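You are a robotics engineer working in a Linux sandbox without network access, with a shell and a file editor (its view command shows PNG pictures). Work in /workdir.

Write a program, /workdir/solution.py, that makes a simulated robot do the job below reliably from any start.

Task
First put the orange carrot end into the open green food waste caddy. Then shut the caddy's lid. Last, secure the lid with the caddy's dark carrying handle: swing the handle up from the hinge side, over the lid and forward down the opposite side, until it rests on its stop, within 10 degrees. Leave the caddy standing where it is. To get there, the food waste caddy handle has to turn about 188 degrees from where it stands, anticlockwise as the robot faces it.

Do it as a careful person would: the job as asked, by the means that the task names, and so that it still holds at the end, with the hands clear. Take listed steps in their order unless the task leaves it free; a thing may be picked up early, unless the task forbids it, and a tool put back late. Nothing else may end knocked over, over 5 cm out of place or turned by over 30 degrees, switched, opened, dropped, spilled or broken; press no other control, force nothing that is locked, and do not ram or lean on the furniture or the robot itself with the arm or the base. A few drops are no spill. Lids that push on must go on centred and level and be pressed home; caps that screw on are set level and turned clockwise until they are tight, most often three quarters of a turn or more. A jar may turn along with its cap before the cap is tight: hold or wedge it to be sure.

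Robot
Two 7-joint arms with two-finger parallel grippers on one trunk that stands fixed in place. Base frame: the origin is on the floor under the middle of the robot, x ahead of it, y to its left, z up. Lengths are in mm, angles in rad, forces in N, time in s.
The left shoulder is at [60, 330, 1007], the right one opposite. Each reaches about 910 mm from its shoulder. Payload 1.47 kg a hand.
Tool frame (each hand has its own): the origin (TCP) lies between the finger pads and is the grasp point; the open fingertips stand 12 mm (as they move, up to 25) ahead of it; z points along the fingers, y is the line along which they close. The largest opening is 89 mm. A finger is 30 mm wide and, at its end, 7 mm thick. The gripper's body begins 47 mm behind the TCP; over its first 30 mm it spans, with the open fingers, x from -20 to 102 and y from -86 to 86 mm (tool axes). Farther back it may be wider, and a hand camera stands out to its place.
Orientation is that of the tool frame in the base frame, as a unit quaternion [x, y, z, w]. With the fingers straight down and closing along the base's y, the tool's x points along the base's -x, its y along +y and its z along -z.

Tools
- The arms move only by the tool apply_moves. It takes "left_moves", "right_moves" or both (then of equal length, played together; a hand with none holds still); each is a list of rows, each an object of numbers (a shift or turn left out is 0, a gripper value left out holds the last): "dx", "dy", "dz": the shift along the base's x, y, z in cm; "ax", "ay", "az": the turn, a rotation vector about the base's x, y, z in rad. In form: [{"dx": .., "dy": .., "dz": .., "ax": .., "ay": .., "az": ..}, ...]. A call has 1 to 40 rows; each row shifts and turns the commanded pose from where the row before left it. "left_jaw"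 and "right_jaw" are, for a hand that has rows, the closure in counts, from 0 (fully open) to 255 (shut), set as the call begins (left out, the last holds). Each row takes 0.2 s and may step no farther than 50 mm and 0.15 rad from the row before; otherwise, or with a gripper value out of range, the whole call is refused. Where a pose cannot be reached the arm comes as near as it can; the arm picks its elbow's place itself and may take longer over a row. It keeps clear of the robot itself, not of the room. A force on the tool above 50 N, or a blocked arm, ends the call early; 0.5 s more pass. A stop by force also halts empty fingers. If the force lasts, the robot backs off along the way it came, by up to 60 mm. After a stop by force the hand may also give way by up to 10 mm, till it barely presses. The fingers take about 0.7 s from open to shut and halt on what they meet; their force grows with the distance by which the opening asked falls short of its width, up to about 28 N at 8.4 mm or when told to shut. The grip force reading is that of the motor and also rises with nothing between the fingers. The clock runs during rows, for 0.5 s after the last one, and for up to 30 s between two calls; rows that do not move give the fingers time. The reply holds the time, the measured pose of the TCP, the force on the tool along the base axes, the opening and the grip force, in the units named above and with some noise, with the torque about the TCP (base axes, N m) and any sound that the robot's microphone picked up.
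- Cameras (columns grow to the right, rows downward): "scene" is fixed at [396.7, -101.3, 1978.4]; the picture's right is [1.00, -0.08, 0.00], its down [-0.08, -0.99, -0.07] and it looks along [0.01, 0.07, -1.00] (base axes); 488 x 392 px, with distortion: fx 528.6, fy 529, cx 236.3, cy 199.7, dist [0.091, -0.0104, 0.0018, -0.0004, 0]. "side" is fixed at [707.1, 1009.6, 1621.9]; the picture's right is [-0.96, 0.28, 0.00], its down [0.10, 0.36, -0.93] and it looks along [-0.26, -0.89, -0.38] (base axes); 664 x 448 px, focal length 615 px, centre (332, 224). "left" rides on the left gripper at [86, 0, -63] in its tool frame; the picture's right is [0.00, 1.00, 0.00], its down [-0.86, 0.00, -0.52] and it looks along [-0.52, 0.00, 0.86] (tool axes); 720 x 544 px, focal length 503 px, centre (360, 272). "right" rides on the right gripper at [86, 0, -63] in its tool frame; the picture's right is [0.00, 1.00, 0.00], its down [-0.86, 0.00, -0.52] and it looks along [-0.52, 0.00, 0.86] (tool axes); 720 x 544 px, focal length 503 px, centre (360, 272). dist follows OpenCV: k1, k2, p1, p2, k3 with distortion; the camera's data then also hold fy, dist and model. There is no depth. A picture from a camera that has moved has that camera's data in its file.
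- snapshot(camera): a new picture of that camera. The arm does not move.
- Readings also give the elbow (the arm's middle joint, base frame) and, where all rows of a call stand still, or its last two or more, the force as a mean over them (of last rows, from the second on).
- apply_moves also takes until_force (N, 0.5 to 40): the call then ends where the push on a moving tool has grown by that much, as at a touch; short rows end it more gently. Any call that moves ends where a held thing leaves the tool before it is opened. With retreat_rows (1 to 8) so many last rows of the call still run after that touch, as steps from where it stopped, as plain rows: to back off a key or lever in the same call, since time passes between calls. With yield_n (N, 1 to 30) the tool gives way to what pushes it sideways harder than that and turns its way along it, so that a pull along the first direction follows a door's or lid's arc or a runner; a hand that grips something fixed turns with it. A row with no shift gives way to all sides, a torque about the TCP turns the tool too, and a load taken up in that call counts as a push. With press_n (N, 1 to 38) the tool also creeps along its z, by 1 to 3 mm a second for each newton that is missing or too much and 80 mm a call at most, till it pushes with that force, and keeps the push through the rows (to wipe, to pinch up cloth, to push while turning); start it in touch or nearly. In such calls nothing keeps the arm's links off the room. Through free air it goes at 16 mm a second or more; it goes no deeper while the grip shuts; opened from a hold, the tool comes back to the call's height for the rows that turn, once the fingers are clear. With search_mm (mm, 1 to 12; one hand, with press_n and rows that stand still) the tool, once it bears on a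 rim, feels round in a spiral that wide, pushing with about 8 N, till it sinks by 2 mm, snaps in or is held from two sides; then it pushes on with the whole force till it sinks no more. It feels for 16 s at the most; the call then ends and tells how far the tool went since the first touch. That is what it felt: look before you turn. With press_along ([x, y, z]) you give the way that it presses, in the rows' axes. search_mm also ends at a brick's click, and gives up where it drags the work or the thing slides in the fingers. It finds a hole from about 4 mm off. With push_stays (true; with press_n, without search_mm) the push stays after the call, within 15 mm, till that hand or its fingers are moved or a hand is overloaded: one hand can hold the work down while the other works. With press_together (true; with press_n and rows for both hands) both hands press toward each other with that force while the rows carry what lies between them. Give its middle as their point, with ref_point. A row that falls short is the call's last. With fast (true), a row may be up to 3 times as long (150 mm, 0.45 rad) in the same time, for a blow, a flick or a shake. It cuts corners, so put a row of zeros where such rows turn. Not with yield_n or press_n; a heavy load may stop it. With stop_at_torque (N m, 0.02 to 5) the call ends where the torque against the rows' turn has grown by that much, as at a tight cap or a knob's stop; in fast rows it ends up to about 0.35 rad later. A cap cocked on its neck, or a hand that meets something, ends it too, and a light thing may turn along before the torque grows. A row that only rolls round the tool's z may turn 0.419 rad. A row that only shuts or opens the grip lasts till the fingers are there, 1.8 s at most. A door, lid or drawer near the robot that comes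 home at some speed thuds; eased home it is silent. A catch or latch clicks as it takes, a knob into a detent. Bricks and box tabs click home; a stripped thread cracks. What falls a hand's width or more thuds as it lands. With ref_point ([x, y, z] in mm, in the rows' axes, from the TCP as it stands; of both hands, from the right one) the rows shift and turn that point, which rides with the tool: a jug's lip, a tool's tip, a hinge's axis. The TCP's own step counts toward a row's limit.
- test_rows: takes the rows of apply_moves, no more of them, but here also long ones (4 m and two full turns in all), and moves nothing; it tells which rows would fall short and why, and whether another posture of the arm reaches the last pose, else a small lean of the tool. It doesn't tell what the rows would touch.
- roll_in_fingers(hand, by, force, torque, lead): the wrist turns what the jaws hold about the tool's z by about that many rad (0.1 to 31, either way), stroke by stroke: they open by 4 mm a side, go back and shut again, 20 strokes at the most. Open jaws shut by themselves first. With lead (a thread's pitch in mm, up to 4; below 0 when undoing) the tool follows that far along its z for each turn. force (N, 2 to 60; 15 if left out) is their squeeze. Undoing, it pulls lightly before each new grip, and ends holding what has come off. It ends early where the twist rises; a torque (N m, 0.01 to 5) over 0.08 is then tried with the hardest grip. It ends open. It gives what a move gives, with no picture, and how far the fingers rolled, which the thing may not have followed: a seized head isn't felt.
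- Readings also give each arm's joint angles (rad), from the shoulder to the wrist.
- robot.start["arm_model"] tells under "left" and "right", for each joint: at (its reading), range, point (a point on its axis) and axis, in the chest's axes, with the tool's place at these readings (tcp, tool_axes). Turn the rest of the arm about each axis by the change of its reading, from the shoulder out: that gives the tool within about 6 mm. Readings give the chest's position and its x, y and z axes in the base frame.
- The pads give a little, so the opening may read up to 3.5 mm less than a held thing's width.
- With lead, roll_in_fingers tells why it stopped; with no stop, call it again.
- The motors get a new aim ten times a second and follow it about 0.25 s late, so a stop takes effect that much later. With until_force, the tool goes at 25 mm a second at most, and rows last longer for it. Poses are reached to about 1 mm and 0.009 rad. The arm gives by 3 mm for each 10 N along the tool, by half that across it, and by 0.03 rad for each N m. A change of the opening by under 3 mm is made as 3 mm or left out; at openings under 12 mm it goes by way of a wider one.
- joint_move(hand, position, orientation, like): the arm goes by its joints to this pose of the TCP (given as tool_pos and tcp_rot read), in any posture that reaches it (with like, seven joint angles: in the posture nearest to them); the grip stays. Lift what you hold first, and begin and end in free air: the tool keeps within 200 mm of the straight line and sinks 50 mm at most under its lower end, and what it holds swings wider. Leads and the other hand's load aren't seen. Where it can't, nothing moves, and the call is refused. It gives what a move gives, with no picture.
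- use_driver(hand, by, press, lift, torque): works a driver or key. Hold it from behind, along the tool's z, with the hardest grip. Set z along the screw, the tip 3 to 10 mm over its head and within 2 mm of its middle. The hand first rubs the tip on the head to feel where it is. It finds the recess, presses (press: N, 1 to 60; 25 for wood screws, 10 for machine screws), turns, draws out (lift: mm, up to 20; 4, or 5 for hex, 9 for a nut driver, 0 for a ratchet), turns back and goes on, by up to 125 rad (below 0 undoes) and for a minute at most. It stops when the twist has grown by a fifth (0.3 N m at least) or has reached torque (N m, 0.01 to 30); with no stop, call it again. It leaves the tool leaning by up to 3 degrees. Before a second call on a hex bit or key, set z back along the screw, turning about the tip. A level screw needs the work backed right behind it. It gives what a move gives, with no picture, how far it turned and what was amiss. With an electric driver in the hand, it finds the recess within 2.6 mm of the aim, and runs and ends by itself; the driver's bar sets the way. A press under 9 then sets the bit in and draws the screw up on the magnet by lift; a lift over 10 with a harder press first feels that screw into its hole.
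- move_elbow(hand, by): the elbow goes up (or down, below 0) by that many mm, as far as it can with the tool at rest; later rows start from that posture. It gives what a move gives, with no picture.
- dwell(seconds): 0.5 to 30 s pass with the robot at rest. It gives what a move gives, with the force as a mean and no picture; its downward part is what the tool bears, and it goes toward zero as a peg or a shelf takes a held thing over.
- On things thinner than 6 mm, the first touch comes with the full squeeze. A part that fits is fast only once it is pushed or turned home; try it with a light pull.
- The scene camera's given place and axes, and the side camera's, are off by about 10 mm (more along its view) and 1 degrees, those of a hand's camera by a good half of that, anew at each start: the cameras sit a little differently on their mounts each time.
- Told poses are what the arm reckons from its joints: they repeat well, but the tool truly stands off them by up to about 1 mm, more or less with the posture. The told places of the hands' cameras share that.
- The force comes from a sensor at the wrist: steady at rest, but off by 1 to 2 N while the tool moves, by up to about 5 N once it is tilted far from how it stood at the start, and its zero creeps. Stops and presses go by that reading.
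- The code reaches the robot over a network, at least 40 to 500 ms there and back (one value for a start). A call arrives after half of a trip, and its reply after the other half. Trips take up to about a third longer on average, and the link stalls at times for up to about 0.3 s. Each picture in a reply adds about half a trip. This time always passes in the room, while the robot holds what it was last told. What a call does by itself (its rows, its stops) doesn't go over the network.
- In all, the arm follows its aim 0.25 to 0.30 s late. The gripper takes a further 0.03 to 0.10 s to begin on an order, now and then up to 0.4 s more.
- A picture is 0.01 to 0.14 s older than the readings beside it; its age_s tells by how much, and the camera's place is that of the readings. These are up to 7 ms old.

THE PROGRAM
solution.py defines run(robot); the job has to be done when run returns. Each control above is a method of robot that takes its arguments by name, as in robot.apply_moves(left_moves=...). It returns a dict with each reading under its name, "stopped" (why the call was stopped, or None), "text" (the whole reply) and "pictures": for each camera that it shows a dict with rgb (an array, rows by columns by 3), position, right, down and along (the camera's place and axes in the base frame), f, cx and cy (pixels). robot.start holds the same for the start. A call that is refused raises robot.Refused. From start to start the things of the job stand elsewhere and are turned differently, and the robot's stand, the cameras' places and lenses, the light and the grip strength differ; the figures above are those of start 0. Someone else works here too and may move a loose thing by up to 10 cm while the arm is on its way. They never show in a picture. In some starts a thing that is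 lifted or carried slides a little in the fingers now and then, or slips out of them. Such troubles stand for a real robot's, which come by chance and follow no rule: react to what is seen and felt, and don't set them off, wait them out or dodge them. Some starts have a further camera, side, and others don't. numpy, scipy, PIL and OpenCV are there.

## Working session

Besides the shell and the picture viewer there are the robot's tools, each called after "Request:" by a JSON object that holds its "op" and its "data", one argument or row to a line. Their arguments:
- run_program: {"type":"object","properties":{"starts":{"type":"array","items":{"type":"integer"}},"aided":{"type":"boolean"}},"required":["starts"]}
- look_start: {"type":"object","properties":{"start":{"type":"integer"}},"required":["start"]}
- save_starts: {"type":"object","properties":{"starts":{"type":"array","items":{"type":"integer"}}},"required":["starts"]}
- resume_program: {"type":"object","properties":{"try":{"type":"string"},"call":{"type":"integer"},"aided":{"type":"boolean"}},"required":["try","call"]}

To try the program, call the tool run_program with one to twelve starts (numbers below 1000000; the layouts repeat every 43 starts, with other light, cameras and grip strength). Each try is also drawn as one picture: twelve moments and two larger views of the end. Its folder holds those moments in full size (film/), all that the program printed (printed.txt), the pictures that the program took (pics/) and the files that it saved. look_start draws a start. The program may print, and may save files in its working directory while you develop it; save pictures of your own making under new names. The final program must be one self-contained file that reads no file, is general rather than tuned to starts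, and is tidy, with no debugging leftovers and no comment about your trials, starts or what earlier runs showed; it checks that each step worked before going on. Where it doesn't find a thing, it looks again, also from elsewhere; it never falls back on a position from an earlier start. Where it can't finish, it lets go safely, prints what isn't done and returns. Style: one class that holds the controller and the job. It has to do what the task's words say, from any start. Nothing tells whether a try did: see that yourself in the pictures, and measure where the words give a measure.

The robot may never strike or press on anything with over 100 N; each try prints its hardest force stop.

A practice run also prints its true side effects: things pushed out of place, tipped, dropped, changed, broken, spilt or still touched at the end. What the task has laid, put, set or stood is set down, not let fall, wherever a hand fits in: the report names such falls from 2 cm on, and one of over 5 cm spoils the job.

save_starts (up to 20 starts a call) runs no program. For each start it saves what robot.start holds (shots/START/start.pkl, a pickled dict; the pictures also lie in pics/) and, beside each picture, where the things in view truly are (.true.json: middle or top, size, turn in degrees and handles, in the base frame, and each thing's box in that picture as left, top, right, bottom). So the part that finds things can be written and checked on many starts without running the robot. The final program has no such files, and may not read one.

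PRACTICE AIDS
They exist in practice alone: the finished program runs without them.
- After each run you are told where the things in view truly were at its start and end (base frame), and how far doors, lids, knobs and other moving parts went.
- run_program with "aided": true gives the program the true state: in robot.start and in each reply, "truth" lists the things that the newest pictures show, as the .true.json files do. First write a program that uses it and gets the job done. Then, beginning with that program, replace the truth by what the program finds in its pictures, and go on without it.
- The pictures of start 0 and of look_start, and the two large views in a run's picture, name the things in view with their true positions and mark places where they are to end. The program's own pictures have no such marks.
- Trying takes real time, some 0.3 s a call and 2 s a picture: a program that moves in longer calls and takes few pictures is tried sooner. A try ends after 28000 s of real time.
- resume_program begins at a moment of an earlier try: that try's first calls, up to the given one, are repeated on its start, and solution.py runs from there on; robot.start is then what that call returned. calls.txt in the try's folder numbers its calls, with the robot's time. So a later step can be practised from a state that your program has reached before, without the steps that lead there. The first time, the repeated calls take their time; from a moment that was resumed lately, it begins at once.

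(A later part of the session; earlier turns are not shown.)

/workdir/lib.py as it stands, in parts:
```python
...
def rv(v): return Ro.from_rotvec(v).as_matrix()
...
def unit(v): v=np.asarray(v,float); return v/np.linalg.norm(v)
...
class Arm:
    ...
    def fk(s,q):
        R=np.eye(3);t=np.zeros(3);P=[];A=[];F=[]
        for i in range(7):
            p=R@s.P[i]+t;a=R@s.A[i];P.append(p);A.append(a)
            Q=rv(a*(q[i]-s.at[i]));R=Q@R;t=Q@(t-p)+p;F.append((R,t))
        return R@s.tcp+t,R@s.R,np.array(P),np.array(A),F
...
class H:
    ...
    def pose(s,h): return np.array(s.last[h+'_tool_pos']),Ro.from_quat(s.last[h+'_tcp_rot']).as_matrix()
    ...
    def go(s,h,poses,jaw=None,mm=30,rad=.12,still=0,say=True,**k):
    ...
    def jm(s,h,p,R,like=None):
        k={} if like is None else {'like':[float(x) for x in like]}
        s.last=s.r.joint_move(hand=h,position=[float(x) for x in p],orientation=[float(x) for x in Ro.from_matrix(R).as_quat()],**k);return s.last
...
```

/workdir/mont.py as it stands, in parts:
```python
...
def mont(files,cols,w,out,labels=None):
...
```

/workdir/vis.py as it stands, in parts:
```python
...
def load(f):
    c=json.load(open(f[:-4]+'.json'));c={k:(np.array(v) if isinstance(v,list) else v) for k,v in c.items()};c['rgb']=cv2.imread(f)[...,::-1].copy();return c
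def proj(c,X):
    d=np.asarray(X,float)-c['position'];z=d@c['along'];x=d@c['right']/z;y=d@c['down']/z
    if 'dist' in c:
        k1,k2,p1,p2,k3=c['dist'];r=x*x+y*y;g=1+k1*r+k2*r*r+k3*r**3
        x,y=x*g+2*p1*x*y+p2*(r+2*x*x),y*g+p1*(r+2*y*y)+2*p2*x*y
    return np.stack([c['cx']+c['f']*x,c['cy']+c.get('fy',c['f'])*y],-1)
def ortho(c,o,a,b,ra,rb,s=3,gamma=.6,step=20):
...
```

Request:
{"op": "resume_program", "data": {
  "try": "010_start0",
  "call": 20,
  "aided": true
}}

```text
start 0: the program ran to its end; ended at 32 s after 2 calls; force stops 0; side effects: none; picture: runs/011_start0/film.png
truly, at the start (base frame, mm): carrot end middle [496.0, 112.0, 912.0], turned -164.0 degrees; food waste caddy middle [499.0, -57.0, 994.0], turned 161.0 degrees; food waste caddy lid middle [457.0, -180.0, 1179.0], turned to 108.0 degrees (shut 0.0, open 108.0); food waste caddy handle middle [469.0, -146.0, 1053.0], turned to -94.0 degrees (shut -94.0, open 94.0); spray bottle trigger middle [724.0, -376.0, 1125.0], turned to -0.0 degrees (shut 0.0, open 20.0)
truly, at the end (base frame, mm): carrot end middle [474.0, -49.0, 916.0], turned -166.0 degrees; food waste caddy middle [498.0, -61.0, 994.0], turned 162.0 degrees; food waste caddy lid middle [457.0, -185.0, 1179.0], turned to 108.0 degrees (shut 0.0, open 108.0); food waste caddy handle middle [469.0, -150.0, 1053.0], turned to -94.0 degrees (shut -94.0, open 94.0); dishwasher tablet middle [717.0, 118.0, 911.0], turned -86.0 degrees; dishwasher tablet middle [720.0, 80.0, 911.0], turned -83.0 degrees; tablet dish middle [720.0, 80.0, 917.0], turned -86.0 degrees; mug middle [715.0, 225.0, 947.0], turned -130.0 degrees; dishwasher tablet middle [723.0, 42.0, 911.0], turned -80.0 degrees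; spray bottle trigger middle [724.0, -376.0, 1125.0], turned to -0.0 degrees (shut 0.0, open 20.0)
truly, parts that move: food waste caddy lid turns from 0 (shut) to 108 (open) degrees: 108 at the start, 108 to 108 on the way, 108 at the end; food waste caddy handle turns from -94 (shut) to 94 (open) degrees: -94 at the start, -94 to -94 on the way, -94 at the end; spray bottle trigger turns from 0 (shut) to 20 (open) degrees: -0 at the start, -0 to -0 on the way, -0 at the end; top kitchen unit drawer slides from 0 (shut) to 460 (open) mm: 0 at the start, 0 to 0 on the way, 0 at the end; second kitchen unit drawer slides from 0 (shut) to 460 (open) mm: 0 at the start, 0 to 0 on the way, 0 at the end; limescale spray trigger turns from 0 (shut) to 20 (open) degrees: -0 at the start, -0 to -0 on the way, -0 at the end
 left t 29.9 p [473.8, -48.4, 1140.3] F [0.2, 0.3, -0.1] M [-0.04, 0.04, 0.0] w 43.6 0.0 stop None {}
['heard: thud'] {'name': 'carrot end', 'centre': [474.0, -49.0, 916.0], 'size': [33.0, 33.0, 24.0], 'yaw': -166.0, 'tilt': 0, 'foot_top_z': [904.0, 928.0]}
 left t 31.8 p [413.8, 101.3, 1169.5] F [0.0, 0.1, -0.4] M [-0.03, 0.0, -0.01] w 43.6 0.0 stop None {}
```

```bash
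cd /workdir
python3 - <<'E'
import pickle,numpy as np
from scipy.spatial.transform import Rotation as Ro
np.set_printoptions(precision=3,suppress=True,linewidth=200)
for s in range(30):
    d=pickle.load(open(f'shots/{s}/start.pkl','rb'));o=[]
    for h in('left','right'):
        c=d['pictures'][h];R=Ro.from_quat(d[h+'_tcp_rot']).as_matrix();o+=[(R.T@(c['position']-d[h+'_tool_pos'])).round(0),(R.T@c['along']).round(2),c['f']]
    if s%3==0 or s==5:print(s,*o,'dist' in c,c['rgb'].shape,d['left_joint angles'],d['right_tool_pos'])
E
cat > ov.py <<'E'
from lib import *;from vis import *;from mont import mont
def spheres(A,q):
    p,R,P,X,F=A.fk(q);S,E3,E,W=P[0],P[2],P[3],P[4];d=X[4]*np.sign(X[4]@(W-E));n=X[5];e=X[3];z=R[:,2];T=p-247*z
    o=[(S+(E3-S)*t,55) for t in(.3,.5,.7)]+[(E+e*t,58) for t in(-45,0,45)]
    o+=[(W-d*t+n*s,r) for t,s,r in[(290,0,52),(240,0,50),(190,5,48),(140,25,48),(90,45,44),(45,60,42),(0,60,45)]]
    o+=[(W,48),((W+T)/2-z*5,48),((W+T)/2+z*20,42),(T-z*15,42),(T+z*25,41),(T+z*65,41)]
    return o
if __name__=='__main__':
  ims=[]
  for s,cam in[(0,'side'),(2,'side'),(7,'side'),(9,'side'),(10,'side'),(18,'scene')]:
    d=pickle.load(open(f'shots/{s}/start.pkl','rb'));c=d['pictures'][cam];im=cv2.resize(c['rgb'][...,::-1],None,fx=2,fy=2)
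    for h in('left','right'):
        for x,r in spheres(Arm(d,h),d[h+'_joint angles']):
            u=proj(c,x)*2;cv2.circle(im,(int(u[0]),int(u[1])),int(2*r*c['f']/((x-c['position'])@c['along'])),(0,0,255) if h=='left' else (255,0,0),1)
    ims.append(im[:600,-900:])
  mont(ims,3,650,'view/z.png')
E
python3 ov.py
```

```text
0 [ 86.   0. -63.] [-0.52 -0.    0.86] 503.1 [ 86.   0. -63.] [-0.51 -0.    0.86] 503.1 False (544, 720, 3) [0.866, -0.644, -0.433, 1.738, -0.279, 1.986, -2.745] [326.9, -329.6, 1229.3]
3 [ 87.  -1. -63.] [-0.52 -0.    0.86] 503.1 [ 87.   0. -63.] [-0.52 -0.    0.86] 503.1 False (544, 720, 3) [-1.018, -0.689, 0.485, 1.731, 0.335, 2.016, 2.66] [327.1, -329.9, 1229.5]
5 [ 85.  -1. -63.] [-0.52 -0.    0.86] 503.1 [ 86.  -0. -62.] [-0.52 -0.    0.86] 503.1 False (544, 720, 3) [0.934, -0.058, -0.284, 0.627, -0.028, 2.569, -2.513] [327.1, -330.1, 1229.6]
6 [ 87.   1. -64.] [-0.52  0.    0.86] 503.1 [ 86.   0. -63.] [-0.52  0.    0.86] 503.1 False (544, 720, 3) [1.401, -0.84, -0.565, 1.703, -0.492, 2.135, -2.419] [326.9, -329.6, 1229.5]
9 [ 87.   0. -63.] [-0.52  0.    0.86] 503.1 [ 86.   0. -63.] [-0.52  0.    0.86] 503.1 False (544, 720, 3) [-1.018, -0.689, 0.485, 1.731, 0.335, 2.016, 2.66] [326.9, -330.0, 1229.3]
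12 [ 86.   1. -64.] [-0.52 -0.    0.86] 503.1 [ 86.   1. -63.] [-0.52 -0.    0.86] 503.1 False (544, 720, 3) [1.367, -0.824, -0.56, 1.707, -0.476, 2.121, -2.443] [326.9, -329.7, 1229.2]
15 [ 86.   0. -63.] [-0.52  0.    0.86] 503.1 [ 86.   0. -63.] [-0.52  0.    0.86] 503.1 False (544, 720, 3) [1.635, -0.634, -0.925, 1.443, -0.56, 2.044, -2.602] [327.2, -329.8, 1229.8]
18 [ 86.  -1. -64.] [-0.52 -0.    0.86] 503.1 [ 86.  -0. -62.] [-0.52 -0.    0.86] 503.1 False (544, 720, 3) [0.958, -0.672, -0.466, 1.737, -0.314, 2.002, -2.693] [258.8, -188.3, 1385.7]
21 [ 86.  -1. -64.] [-0.52  0.    0.86] 503.1 [ 86.  -1. -63.] [-0.52  0.    0.86] 503.1 False (544, 720, 3) [-1.154, -0.737, 0.525, 1.724, 0.389, 2.049, 2.58] [327.0, -330.0, 1229.2]
24 [ 86.   1. -64.] [-0.52 -0.    0.86] 503.1 [ 86.   0. -63.] [-0.52 -0.    0.86] 503.1 False (544, 720, 3) [-1.154, -0.737, 0.524, 1.724, 0.389, 2.051, 2.58] [327.1, -330.4, 1229.0]
27 [ 86.   1. -64.] [-0.52  0.    0.86] 503.1 [ 86.   0. -62.] [-0.52  0.    0.86] 503.1 False (544, 720, 3) [1.518, -0.894, -0.569, 1.693, -0.541, 2.182, -2.339] [327.2, -329.6, 1229.4]
```

View /workdir/view/z.png

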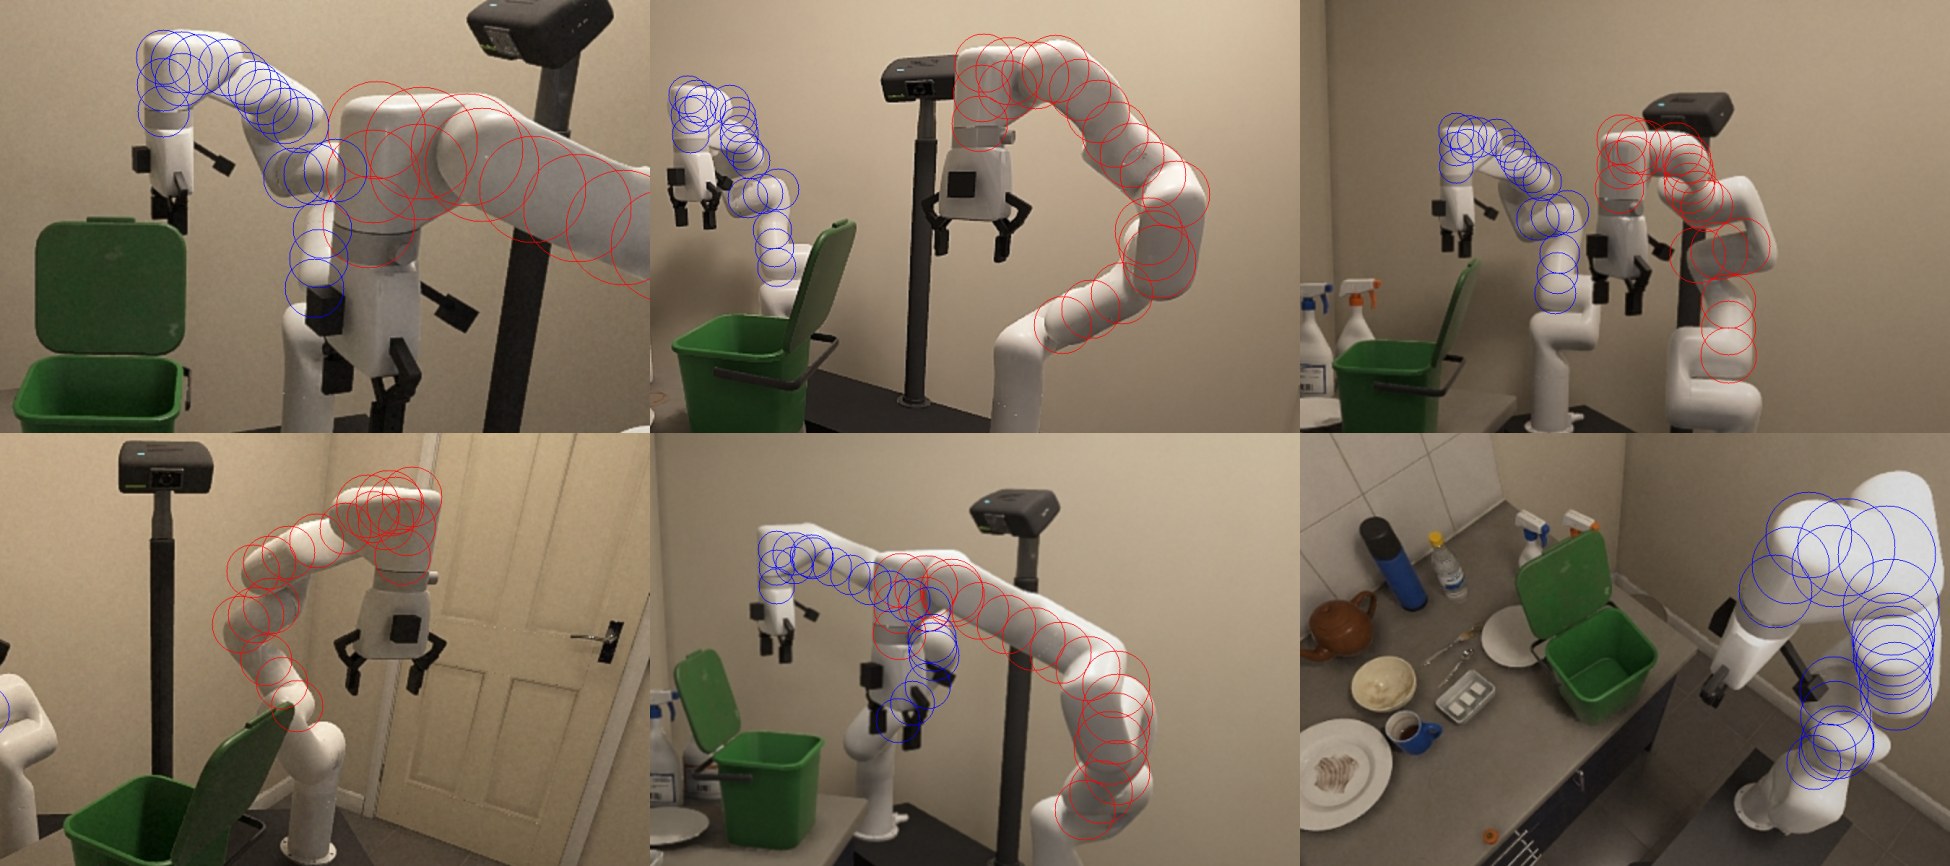

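```bash
cd /workdir; cat > solution.py <<'E'
import sys; sys.path.insert(0,'/workdir')
from lib import *
def run(robot):
    h=H(robot);A={k:Arm(robot.start,k) for k in('left','right')};L=[]
    rg=np.random.default_rng(1)
    for k,s in(('left',1),('right',-1)):
        q0=h.q(k);p0,R0=h.pose(k)
        h.go(k,[(p0+[0,0,170],rv([0,-.7,0])@rv([0,0,1.5*s])@R0)])
        q=np.array([.55,.1,0,1.2,0,.2,-1.]);p,R=A[k].fk(q)[:2];print(p)
        h.jm(k,p,R,q);print(q,h.q(k))
        robot.snapshot(camera='scene');robot.snapshot(camera='side');L.append((k,h.q(k)))
        q=np.array([.55,.1,0,1.2,1.57,.2,-1.]);p,R=A[k].fk(q)[:2];print(p)
        h.jm(k,p,R,q);print(q,h.q(k))
        robot.snapshot(camera='scene');robot.snapshot(camera='side');L.append((k,h.q(k)))
        for i in range(8):
            while 1:
                q=np.clip(h.q(k)+rg.normal(0,.45,7),A[k].rng[:,0]+.2,A[k].rng[:,1]-.2);p,R=A[k].fk(q)[:2]
                if p[2]>1380 and 300<p[0]<650 and p[1]*s>0 and abs(p[1])<500 and q[3]>.6:break
            t=h.last['clock'];d=np.abs(q-h.q(k)).max()
            try:h.jm(k,p,R,q);print('%.2f'%d,'%.1f'%(h.last['clock']-t),q,h.q(k)-q)
            except robot.Refused as e:print(e,q)
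        try:h.jm(k,p0,R0,q0);print(h.q(k)-q0)
        except robot.Refused as e:print(e,q)
    pickle.dump(L,open('log.pkl','wb'))
E
```

```text
(no output)
```

Request:
{"op": "run_program", "data": {
  "starts": [0],
  "aided": true
}}

```text
start 0: the program crashed; ended at 4 s after 2 calls; force stops 0; side effects: none; picture: runs/012_start0/film.png
truly, at the start (base frame, mm): carrot end middle [496.0, 112.0, 912.0], turned -164.0 degrees; food waste caddy middle [499.0, -57.0, 994.0], turned 161.0 degrees; food waste caddy lid middle [457.0, -180.0, 1179.0], turned to 108.0 degrees (shut 0.0, open 108.0); food waste caddy handle middle [469.0, -146.0, 1053.0], turned to -94.0 degrees (shut -94.0, open 94.0); spray bottle trigger middle [724.0, -376.0, 1125.0], turned to -0.0 degrees (shut 0.0, open 20.0)
truly, at the end (base frame, mm): carrot end middle [496.0, 112.0, 912.0], turned -164.0 degrees; food waste caddy middle [499.0, -57.0, 994.0], turned 161.0 degrees; food waste caddy lid middle [457.0, -180.0, 1179.0], turned to 108.0 degrees (shut 0.0, open 108.0); food waste caddy handle middle [469.0, -146.0, 1053.0], turned to -94.0 degrees (shut -94.0, open 94.0); spray bottle trigger middle [724.0, -376.0, 1125.0], turned to -0.0 degrees (shut 0.0, open 20.0)
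truly, parts that move: food waste caddy lid turns from 0 (shut) to 108 (open) degrees: 108 at the start, 108 to 108 on the way, 108 at the end; food waste caddy handle turns from -94 (shut) to 94 (open) degrees: -94 at the start, -94 to -94 on the way, -94 at the end; spray bottle trigger turns from 0 (shut) to 20 (open) degrees: -0 at the start, -0 to -0 on the way, -0 at the end
 left t 3.5 p [326.7, 330.4, 1399.3] F [-0.1, 0.7, 0.1] M [-0.08, 0.01, -0.05] w 88.8 0.0 stop None {}
[ 598.479   -0.102 1552.648]
Traceback (most recent call last):
  File "solution.py", line 10, in run
    h.jm(k,p,R,q);print(q,h.q(k))
    ~~~~^^^^^^^^^
  File "/workdir/lib.py", line 56, in jm
    s.last=s.r.joint_move(hand=h,position=[float(x) for x in p],orientation=[float(x) for x in Ro.from_matrix(R).as_quat()],**k);return s.last
           ~~~~~~~~~~~~~~^^^^^^^^^^^^^^^^^^^^^^^^^^^^^^^^^^^^^^^^^^^^^^^^^^^^^^^^^^^^^^^^^^^^^^^^^^^^^^^^^^^^^^^^^^^^^^^^^^^^^^^
Refused: it found no way there; nothing moved
```

```bash
cd /workdir; cat > solution.py <<'E'
import sys; sys.path.insert(0,'/workdir')
from lib import *
def run(robot):
    h=H(robot);A={k:Arm(robot.start,k) for k in('left','right')};L=[]
    rg=np.random.default_rng(1)
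    def hop(k,q):
        p,R=A[k].fk(q)[:2];t=h.last['clock'];d=np.abs(q-h.q(k)).max()
        try:h.jm(k,p,R,q);print('%.2f'%d,'%.1f'%(h.last['clock']-t),p.round(),q.round(2),(h.q(k)-q).round(2))
        except robot.Refused as e:print('%.2f'%d,e,p.round(),q.round(2))
    def hops(k,q,n):
        q0=h.q(k)
        for i in range(1,n+1):hop(k,q0+(np.array(q)-q0)*i/n)
    for k,s in(('left',1),('right',-1)):
        p0,R0=h.pose(k)
        h.go(k,[(p0+[0,0,170],rv([0,-.7,0])@rv([0,0,1.5*s])@R0)]);q0=h.q(k)
        hops(k,[.55,.3,0,.9,0,.9,-1.],3)
        robot.snapshot(camera='scene');robot.snapshot(camera='side');L.append((k,h.q(k)))
        hops(k,[.55,.3,0,.9,1.57,.9,-1.],3)
        robot.snapshot(camera='scene');robot.snapshot(camera='side');L.append((k,h.q(k)))
        for i in range(8):
            while 1:
                q=np.clip(h.q(k)+rg.normal(0,.35,7),A[k].rng[:,0]+.2,A[k].rng[:,1]-.2);p,R=A[k].fk(q)[:2]
                if p[2]>1350 and 300<p[0]<650 and p[1]*s>-100 and abs(p[1])<500 and q[3]>.6:break
            hop(k,q)
        hops(k,q0,3)
    pickle.dump(L,open('log.pkl','wb'))
E
```

```text
(no output)
```

Request:
{"op": "run_program", "data": {
  "starts": [0],
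  "aided": true
}}

```text
start 0: the program ran to its end; ended at 67 s after 44 calls; force stops 0; side effects: none; picture: runs/013_start0/film.png
truly, at the start (base frame, mm): carrot end middle [496.0, 112.0, 912.0], turned -164.0 degrees; food waste caddy middle [499.0, -57.0, 994.0], turned 161.0 degrees; food waste caddy lid middle [457.0, -180.0, 1179.0], turned to 108.0 degrees (shut 0.0, open 108.0); food waste caddy handle middle [469.0, -146.0, 1053.0], turned to -94.0 degrees (shut -94.0, open 94.0); spray bottle trigger middle [724.0, -376.0, 1125.0], turned to -0.0 degrees (shut 0.0, open 20.0)
truly, at the end (base frame, mm): carrot end middle [496.0, 112.0, 912.0], turned -164.0 degrees; food waste caddy middle [504.0, -44.0, 994.0], turned 172.0 degrees; food waste caddy lid middle [487.0, -173.0, 1179.0], turned to 108.0 degrees (shut 0.0, open 108.0); food waste caddy handle middle [492.0, -136.0, 1053.0], turned to -94.0 degrees (shut -94.0, open 94.0)
truly, parts that move: food waste caddy lid turns from 0 (shut) to 108 (open) degrees: 108 at the start, 108 to 108 on the way, 108 at the end; food waste caddy handle turns from -94 (shut) to 94 (open) degrees: -94 at the start, -94 to -94 on the way, -94 at the end; spray bottle trigger turns from 0 (shut) to 20 (open) degrees: -0 at the start, -0 to -0 on the way, -0 at the end; limescale spray trigger turns from 0 (shut) to 20 (open) degrees: -0 at the start, -0 to -0 on the way, -0 at the end
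7  0.2  -2.26  1.14  1.3   1.41 -2.11] [-0.07  0.01  0.03 -0.01  0.03  0.02  0.  ]
0.72 1.7 [ 571.  397. 1358.] [ 1.11 -0.11 -1.51  1.29  0.82  1.48 -1.89] [-0.04 -0.03  0.07  0.02 -0.03 -0.03  0.01]
0.65 2.4 [ 471.  371. 1346.] [ 0.71 -0.43 -0.79  1.45  0.3   1.54 -1.68] [-0.01 -0.    0.01  0.01 -0.   -0.01 -0.  ]
0.71 1.7 [ 327.  330. 1399.] [ 0.32 -0.76 -0.07  1.61 -0.21  1.6  -1.47] [ 0.01  0.   -0.    0.   -0.   -0.    0.  ]
 right t 35.7 p [326.6, -329.1, 1398.8] F [0.6, 0.6, 0.6] M [-0.06, 0.12, -0.05] w 88.8 0.1 stop None {}
0.35 1.2 [ 444. -217. 1441.] [ 0.48 -0.41 -0.06  1.37 -0.19  1.38 -1.27] [ 0.    0.01  0.   -0.01 -0.01  0.01  0.  ]
0.35 1.3 [ 551.  -94. 1444.] [ 0.51 -0.05 -0.03  1.13 -0.1   1.14 -1.14] [ 0.  0.  0. -0. -0.  0. -0.]
0.35 2.0 [ 639.   25. 1409.] [ 0.55  0.3   0.    0.9   0.    0.9  -1.  ] [-0.01 -0.01  0.02  0.01 -0.01 -0.01  0.  ]
0.53 1.9 [ 595.   83. 1426.] [ 0.54  0.3   0.01  0.91  0.52  0.89 -1.  ] [-0.02 -0.    0.03  0.01 -0.02 -0.01  0.01]
0.55 2.3 [ 551.  119. 1476.] [ 0.55  0.3   0.01  0.9   1.04  0.9  -1.  ] [-0.03 -0.    0.04 -0.   -0.02 -0.    0.01]
0.55 1.4 [ 518.  122. 1545.] [ 0.55  0.3   0.    0.9   1.57  0.9  -1.  ] [-0.04 -0.    0.06  0.   -0.02 -0.01 -0.  ]
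0.58 2.1 [ 583.   15. 1546.] [ 0.31  0.25  0.04  0.94  1.54  0.95 -1.59] [ 0.03 -0.   -0.05  0.    0.01  0.01  0.  ]
0.46 2.2 [ 506.  -47. 1622.] [ 0.63  0.05 -0.42  1.17  2.01  1.13 -1.53] [-0.08  0.    0.08 -0.01 -0.01 -0.    0.  ]
0.41 1.5 [ 373. -186. 1794.] [ 0.73 -0.17 -0.42  0.96  1.95  0.72 -1.68] [-0.02 -0.    0.01  0.    0.    0.   -0.  ]
1.09 2.7 [ 417.  -53. 1670.] [ 1.79 -0.42 -0.67  1.27  1.94  0.1  -1.46] [-0.11  0.03  0.04  0.01  0.    0.04  0.07]
0.32 1.2 [ 376.    4. 1634.] [ 1.98 -0.54 -0.72  1.45  1.63  0.3  -1.32] [-0.05  0.02  0.01  0.    0.05  0.03 -0.01]
0.62 1.7 [ 494.   68. 1413.] [ 1.97 -0.43 -0.98  1.69  2.3   0.22 -1.54] [-0.12  0.06  0.06  0.02 -0.04  0.06  0.11]
0.50 1.5 [ 570.  -88. 1464.] [ 1.79 -0.54 -1.17  1.76  2.17  0.78 -1.43] [-0.05  0.04  0.01  0.    0.02  0.03  0.03]
0.37 2.1 [ 579. -461. 1586.] [ 1.43 -0.63 -1.24  1.4   1.87  0.75 -1.59] [-0.03  0.06 -0.04  0.01  0.07  0.06  0.01]
0.74 2.6 [ 445. -324. 1587.] [ 1.08 -0.64 -0.88  1.47  1.2   1.08 -1.52] [ 0.   -0.01  0.01  0.01 -0.   -0.01 -0.  ]
0.74 1.6 [ 368. -258. 1478.] [ 0.76 -0.7  -0.49  1.54  0.46  1.35 -1.47] [-0.01 -0.    0.    0.   -0.   -0.01  0.  ]
0.74 1.9 [ 326. -329. 1399.] [ 0.44 -0.76 -0.09  1.6  -0.29  1.62 -1.41] [-0. -0.  0.  0. -0. -0.  0.]
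```

```bash
cd /workdir; head -16 runs/013_start0/printed.txt; ls runs/013_start0/pics | grep png
```

```text
 left t 3.5 p [326.7, 330.4, 1399.3] F [-0.1, 0.7, 0.1] M [-0.08, 0.01, -0.05] w 88.8 0.0 stop None {}
0.35 2.0 [ 450.  228. 1440.] [ 0.4  -0.4  -0.05  1.37 -0.14  1.36 -1.31] [-0.04 -0.    0.02  0.    0.02 -0.01 -0.01]
0.35 2.1 [ 558.  105. 1443.] [ 0.47 -0.05 -0.02  1.14 -0.07  1.13 -1.16] [-0.08 -0.    0.07 -0.    0.01  0.   -0.01]
0.35 1.2 [ 639.  -25. 1409.] [ 0.55  0.3   0.    0.9   0.    0.9  -1.  ] [-0.08  0.    0.11 -0.01 -0.06  0.02  0.02]
0.54 2.6 [ 593.  -83. 1427.] [ 0.5   0.3   0.08  0.89  0.49  0.91 -0.99] [-0.05  0.    0.08 -0.01 -0.04  0.    0.02]
0.58 1.5 [ 549. -119. 1476.] [ 0.52  0.3   0.04  0.9   1.03  0.91 -0.99] [-0.04 -0.    0.06  0.01 -0.02 -0.01  0.01]
0.56 1.5 [ 518. -122. 1545.] [ 0.55  0.3   0.    0.9   1.57  0.9  -1.  ] [-0.04 -0.    0.06 -0.   -0.03 -0.01  0.  ]
0.58 1.9 [ 593.  124. 1649.] [ 0.74  0.12 -0.51  0.96  1.58  0.46 -1.24] [-0.07 -0.01  0.07  0.   -0.    0.   -0.  ]
0.33 1.2 [ 439.  341. 1775.] [ 0.65 -0.22 -0.48  0.99  1.59  0.29 -1.03] [-0.05 -0.    0.03  0.01  0.02  0.01  0.01]
0.38 1.3 [ 592.  199. 1595.] [ 0.91 -0.11 -0.74  1.25  1.43  0.61 -1.4 ] [-0.06  0.    0.05  0.    0.01  0.   -0.01]
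0.44 1.3 [ 582.  264. 1631.] [ 1.17 -0.11 -1.12  1.15  1.46  0.71 -1.75] [-0.01  0.    0.01 -0.    0.01  0.01  0.  ]
0.43 1.5 [ 588.  157. 1505.] [ 1.59 -0.21 -1.4   1.41  1.55  1.03 -1.87] [-0.01 -0.01  0.02  0.01 -0.   -0.01 -0.01]
0.31 1.3 [ 518.  -16. 1476.] [ 1.89  0.01 -1.6   1.42  1.7   1.18 -1.58] [ 0.01  0.05 -0.06  0.01  0.05  0.04  0.  ]
0.44 2.1 [ 587.  211. 1503.] [ 1.46  0.27 -1.96  1.25  1.64  1.41 -1.71] [ 0.01 -0.   -0.    0.   -0.   -0.    0.  ]
0.39 1.3 [ 557.  350. 1520.] [ 1.57  0.2  -2.26  1.14  1.3   1.41 -2.11] [-0.07  0.01  0.03 -0.01  0.03  0.02  0.  ]
0.72 1.7 [ 571.  397. 1358.] [ 1.11 -0.11 -1.51  1.29  0.82  1.48 -1.89] [-0.04 -0.03  0.07  0.02 -0.03 -0.03  0.01]
000_left.png
000_right.png
000_scene.png
000_side.png
006_scene.png
007_side.png
012_scene.png
013_side.png
033_scene.png
034_side.png
039_scene.png
040_side.png
```

```bash
cd /workdir; cat > ov2.py <<'E'
from lib import *;from vis import *;from mont import mont
d=pickle.load(open('shots/0/start.pkl','rb'));L=pickle.load(open('runs/013_start0/log.pkl','rb'));D='runs/013_start0/pics/'
ims=[]
for (k,q),fs in zip(L,[('006_scene','007_side'),('012_scene','013_side'),('033_scene','034_side'),('039_scene','040_side')]):
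    p,R,P,X,F=Arm(d,k).fk(q);E,W=P[3],P[4];dd=X[4]*np.sign(X[4]@(W-E));n=X[5];m=np.cross(dd,n)
    for f in fs:
        c=load(D+f+'.png');v=unit(W-c['position']);b,nm=(n,'n') if abs(v@n)<abs(v@m) else (m,'m')
        im=ortho(c,W,dd,b,(-480,180),(-150,150),1.4,1.2,step=40)
        cv2.putText(im,f'{k} {f} {nm} e={X[3]@b:.2f} off{abs(v@b):.2f}',(200,400),0,.7,(0,0,255),2)
        for x in (E,P[2],P[6],p-247*R[:,2]):
            u=proj(c,x);r=c['along']+0;from numpy.linalg import solve
            t=solve(np.column_stack([dd,b,c['position']-x]),c['position']-W);cv2.circle(im,(int((t[0]+480)*1.4),int((150-t[1])*1.4)),4,(0,0,255),-1)
        ims.append(im)
mont(ims[:6],2,924,'view/z.png')
E
python3 ov2.py
```

```text
(no output)
```

View /workdir/view/z.png

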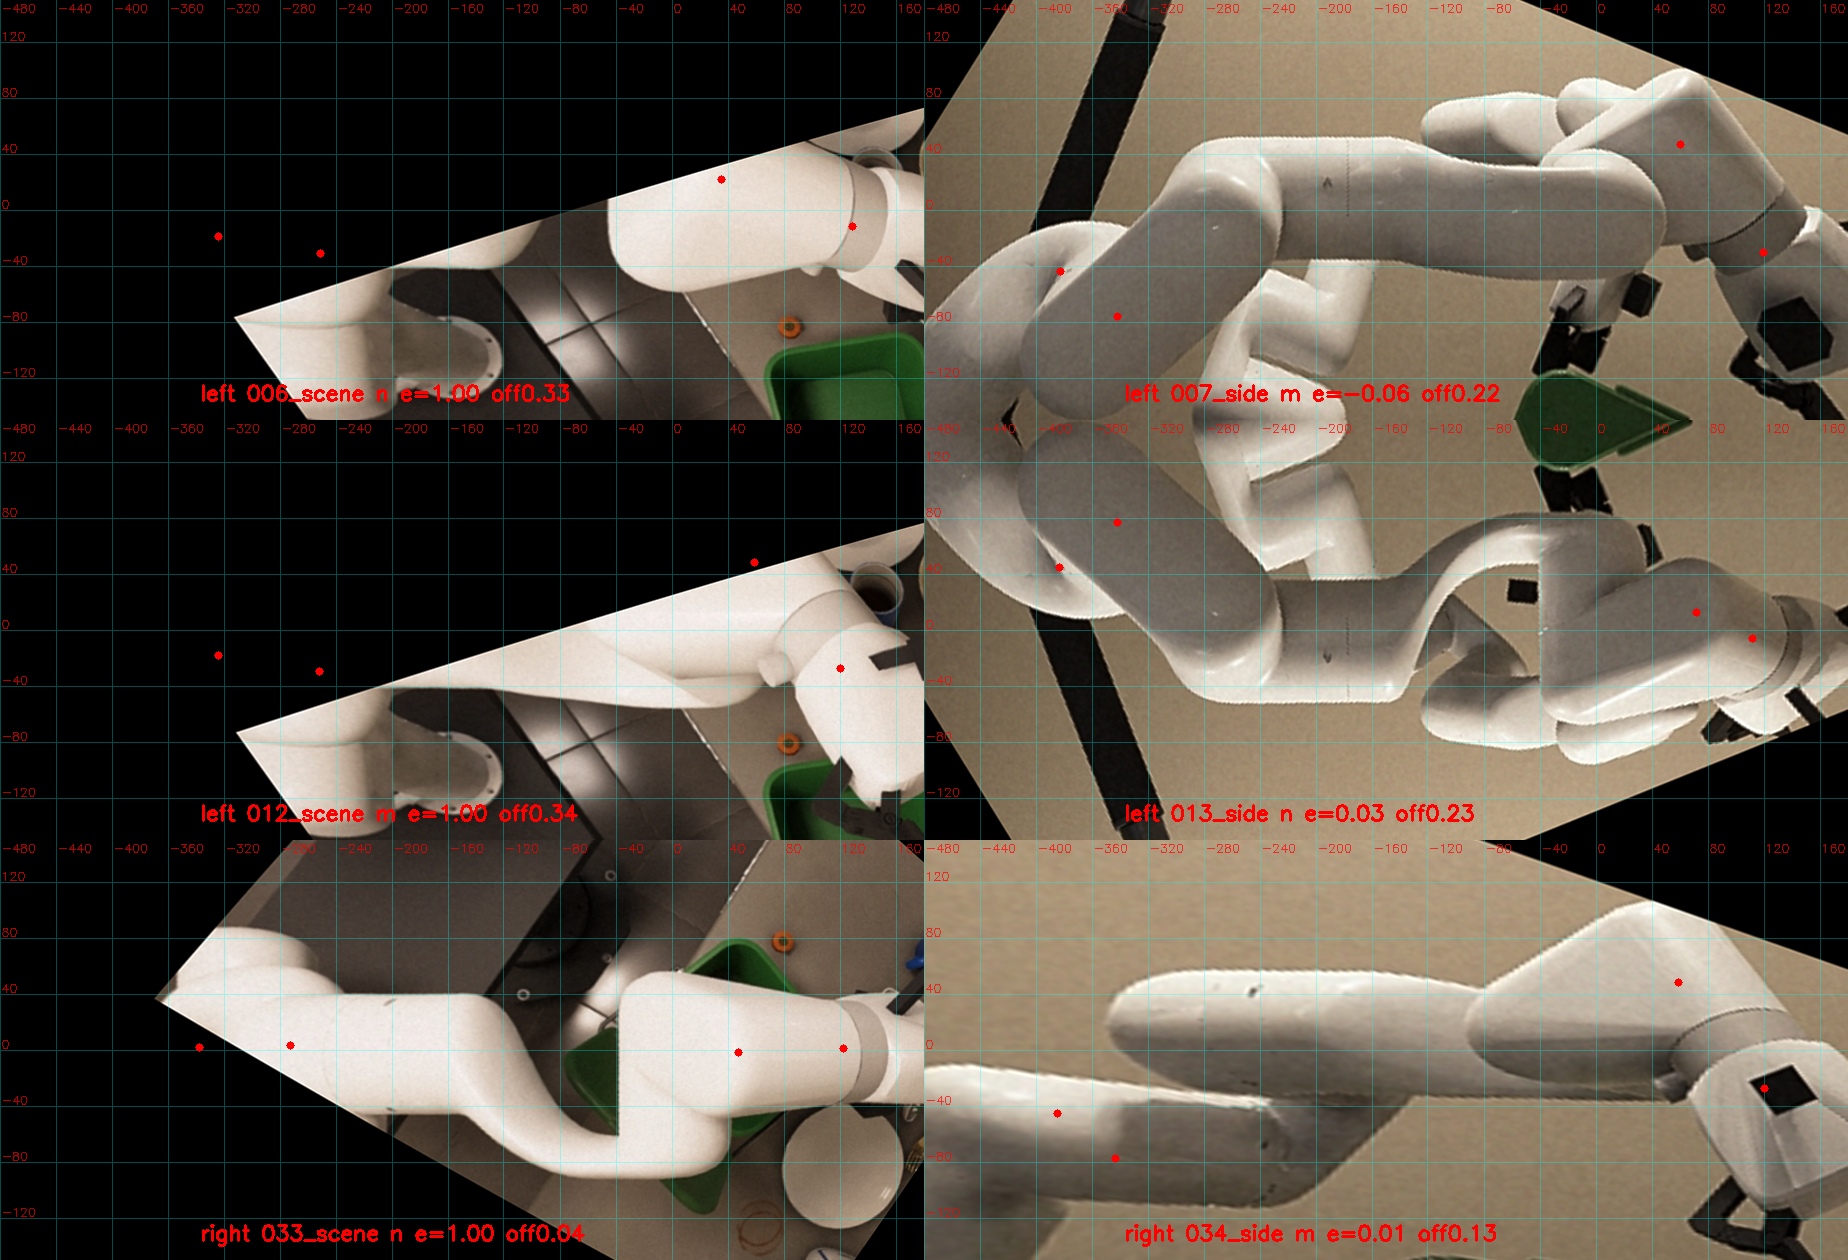

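```bash
cd /workdir
cat > shape.py <<'E'
from lib import *;from vis import *;import glob
SH=dict(rf=95,ra=108,rr=35,rz0=180,rz1=188,wf=90,wa=103,wr=30,bf=72,ba=85,br=25,l0=0,l1=190,la=108,lr=35,t0=0,t1=11,tab=200,taba=30,bev=2)
def ring(hx,hy,r,z,cx=0):
    t=np.linspace(0,np.pi/2,7);o=[]
    for k,(sx,sy) in enumerate([(1,1),(-1,1),(-1,-1),(1,-1)]):
        a=t+k*np.pi/2;o.append(np.c_[cx+sx*(hx-r)+r*np.cos(a),sy*(hy-r)+r*np.sin(a),np.full(7,z)])
    return np.vstack(o)
def parts(S,lid):
    b=S['bev']
    rim=np.vstack([ring(S['rf']-d,S['ra']-d,S['rr']-d,z) for d,z in((b,S['rz0']),(0,S['rz0']+b),(0,S['rz1']-b),(b,S['rz1']))])
    wall=np.vstack([ring(S['wf'],S['wa'],S['wr'],180),ring(S['bf'],S['ba'],S['br'],0)])
    L=np.vstack([ring((S['l1']-S['l0'])/2-d,S['la']-d,S['lr']-d,z,(S['l1']+S['l0'])/2) for d,z in((b,S['t0']),(0,S['t0']+b),(0,S['t1']-b),(b,S['t1']))])
    T=np.vstack([ring(10,S['taba'],3,z,S['tab']-10) for z in(2,8)])
    R=rv([0,-lid,0]);return [rim,wall,L@R.T+[-95,0,189],T@R.T+[-95,0,189]]
def cam(c,e):
    C=np.array([c['right'],c['down'],c['along']]);C2=rv(e[3:]/1000)@C
    return dict(c,position=c['position']+e[:3]@C,right=C2[0],down=C2[1],along=C2[2])
def world(P,pose): return P@rv([0,0,pose[3]/1000]).T+pose[:3]
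def outline(c,PP,step=6):
    U=[proj(c,P).astype(np.float32) for P in PP];Hs=[cv2.convexHull(u,returnPoints=False)[:,0] for u in U];off=np.cumsum([0]+[len(p) for p in PP]);o=[]
    for k,(u,h) in enumerate(zip(U,Hs)):
        a,b=h,np.roll(h,-1);ln=np.linalg.norm(u[b]-u[a],axis=1);cum=np.r_[0,np.cumsum(ln)];s=np.arange(0,cum[-1],step);i=np.searchsorted(cum,s,'right')-1;t=(s-cum[i])/ln[i]
        p=u[a[i]]+(u[b[i]]-u[a[i]])*t[:,None];d=(u[b[i]]-u[a[i]])/ln[i,None];n=np.c_[d[:,1],-d[:,0]];n*=np.sign(((p-u.mean(0))*n).sum(1))[:,None]
        keep=np.array([all(cv2.pointPolygonTest(U[j][Hs[j]],tuple(map(float,q+2*m)),True)<-1.5 for j in range(len(U)) if j!=k) for q,m in zip(p,n)])
        o.append(np.c_[a[i]+off[k],b[i]+off[k],t,n][keep])
    return np.vstack(o)
def feats(rgb):
    f=cv2.GaussianBlur(rgb.astype(np.float32),(0,0),.7);R,G,B=f[...,0],f[...,1],f[...,2]
    e=G-.65*R-.35*B;return e,e/(R+G+B+30)
def edges(F,p,n,rng):
    s=np.arange(-rng-4,rng+4.1,.5);uv=(p[:,None]+n[:,None]*s[:,None]-.5).astype(np.float32)
    e,t=[cv2.remap(f,uv[...,0],uv[...,1],cv2.INTER_LINEAR,borderValue=np.nan) for f in F]
    g=e[:,6:-10]-e[:,10:-6];ok=(t[:,3:-13]>.04)&(t[:,14:-2]<.03)&(t[:,16:]<.03)
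    sc=np.where(ok,g,0);sc=np.nan_to_num(sc);i=sc.argmax(1).clip(2,g.shape[1]-3);r=np.arange(len(p));a,b,c=g[r,i-2],g[r,i],g[r,i+2]
    with np.errstate(all='ignore'):d=s[8:-8][i]+np.clip(.5*(a-c)/(a-2*b+c),-1,1)
    return d,(sc[r,i]>3)&np.isfinite(d)
def tpose(T):
    T={t['name']:t for t in T};c=np.array(T['food waste caddy']['centre']);l=T['food waste caddy lid'];h=T['food waste caddy handle']
    f=unit((c-l['handles'][0])[:2])*1.6+unit((c-h['handles'][0])[:2])*1.3+unit((c-l['pivot'])[:2])
    return np.array([c[0],c[1],900,1000*np.arctan2(f[1],f[0])])
def tload(s):
    T=[]
    for f in glob.glob(f'/workdir/shots/{s}/pics/*.true.json'):T+=json.load(open(f))['things']
    return T
if __name__=='__main__':
    V=[]
    for s in range(30):
        d=pickle.load(open(f'shots/{s}/start.pkl','rb'));ps=tpose(tload(s))
        for k in('scene','side'):V.append([d['pictures'][k],ps,np.zeros(6),feats(d['pictures'][k]['rgb']),s,k])
    keys=[k for k in SH if k not in('rf','ra','rz1')];S={k:float(v) for k,v in SH.items()};lid=np.radians(108)
    for it,rng in enumerate([20,14,10,6,4,4,3,3,3,3]):
        Hs=np.eye(len(keys))/25;gs=np.array([SH[k]-S[k] for k in keys])/25;rs=[];back=[]
        PP=parts(S,lid);P0=np.vstack(PP);dP=[np.vstack(parts(dict(S,**{k:S[k]+.1}),lid)) for k in keys]
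        for v in V:
            c,ps,e,F=v[:4];o=outline(cam(c,e),[world(p,ps) for p in PP],4);ia,ib,t,n=o[:,0].astype(int),o[:,1].astype(int),o[:,2:3],o[:,3:]
            f=lambda P,e:proj(cam(c,e),world(P[ia]*(1-t)+P[ib]*t,ps));p=f(P0,e);d,ok=edges(F,p,n,rng);d=np.nan_to_num(d)
            Je=np.array([((f(P0,e+np.eye(6)[j]*.1)-p)*n).sum(1)/.1 for j in range(6)]).T;Js=np.array([((f(P,e)-p)*n).sum(1)/.1 for P in dP]).T
            w=ok/(1+(d/(rng/4))**2);A=Je.T@(Je*w[:,None])+np.eye(6)/200;b=Je.T@(w*d)-e/200;B=Je.T@(Js*w[:,None]);Ai=np.linalg.inv(A)
            Hs+=Js.T@(Js*w[:,None])-B.T@Ai@B;gs+=Js.T@(w*d)-B.T@Ai@b;back.append((Ai,b,B));rs+=list(d[ok])
        ds=np.linalg.solve(Hs,gs)*(it>2)
        for k,x in zip(keys,ds):S[k]+=x
        for v,(Ai,b,B) in zip(V,back):v[2]=v[2]+Ai@(b-B@ds)
        print(it,np.median(np.abs(rs)),np.mean(rs),len(rs))
    print({k:round(float(v),1) for k,v in S.items()})
    for k in('scene','side'):E=np.array([v[2] for v in V if v[5]==k]);print(k,E.mean(0),E.std(0))
    ims=[]
    for v in [V[i] for i in(3,5,13,17,19,32)]:
        c=cam(v[0],v[2]);PP=[world(p,v[1]) for p in parts(S,lid)];o=outline(c,PP,3);P=np.vstack(PP);p=proj(c,P[o[:,0].astype(int)]*(1-o[:,2:3])+P[o[:,1].astype(int)]*o[:,2:3])
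        d,ok=edges(v[3],p,o[:,3:],3);im=cv2.resize(c['rgb'][...,::-1],None,fx=3,fy=3)
        for q,k in zip(p,ok):cv2.circle(im,tuple((q*3).astype(int)),1,(0,255,255) if k else (0,0,255),-1)
        l,t=np.maximum(p.min(0)*3-30,0).astype(int);n=int((p.max(0)-p.min(0)).max()*3+60);ims.append(im[t:t+n,l:l+n])
    from mont import mont;mont(ims,3,600,'view/z.png')
E
time python3 shape.py
```

```text
0 3.3443220034241676 -0.6356908600198778 7880
1 0.5626422017812729 0.13637251289060143 7884
2 0.4435126297175884 -0.059773759301467916 7911
3 0.4272110164165497 -0.05678477443353603 7879
4 0.16419407725334167 -0.00985921538524516 7924
5 0.14956745505332947 -0.026196033097076674 7937
6 0.1431196853518486 -0.025154397504255716 7922
7 0.14124418795108795 -0.02859276688957098 7916
8 0.1405060887336731 -0.030472384362687507 7914
9 0.13900423049926758 -0.030680615213631985 7917
{'rf': 95.0, 'ra': 108.0, 'rr': 41.0, 'rz0': 178.9, 'rz1': 188.0, 'wf': 88.3, 'wa': 100.7, 'wr': 32.8, 'bf': 76.3, 'ba': 89.3, 'br': 33.6, 'l0': -0.7, 'l1': 191.2, 'la': 107.8, 'lr': 40.2, 't0': 1.3, 't1': 11.4, 'tab': 197.5, 'taba': 32.8, 'bev': 2.0}
scene [-1.48  -1.69   0.192  2.364  0.729 -0.818] [ 5.372  6.602 13.42  10.575 10.289  9.665]
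side [ 0.993  3.004 -6.176 -1.26   3.334  1.93 ] [ 7.971  6.492  7.071  8.61  11.058  7.163]
real	0m6.567s
user	0m5.433s
sys	0m0.632s
```

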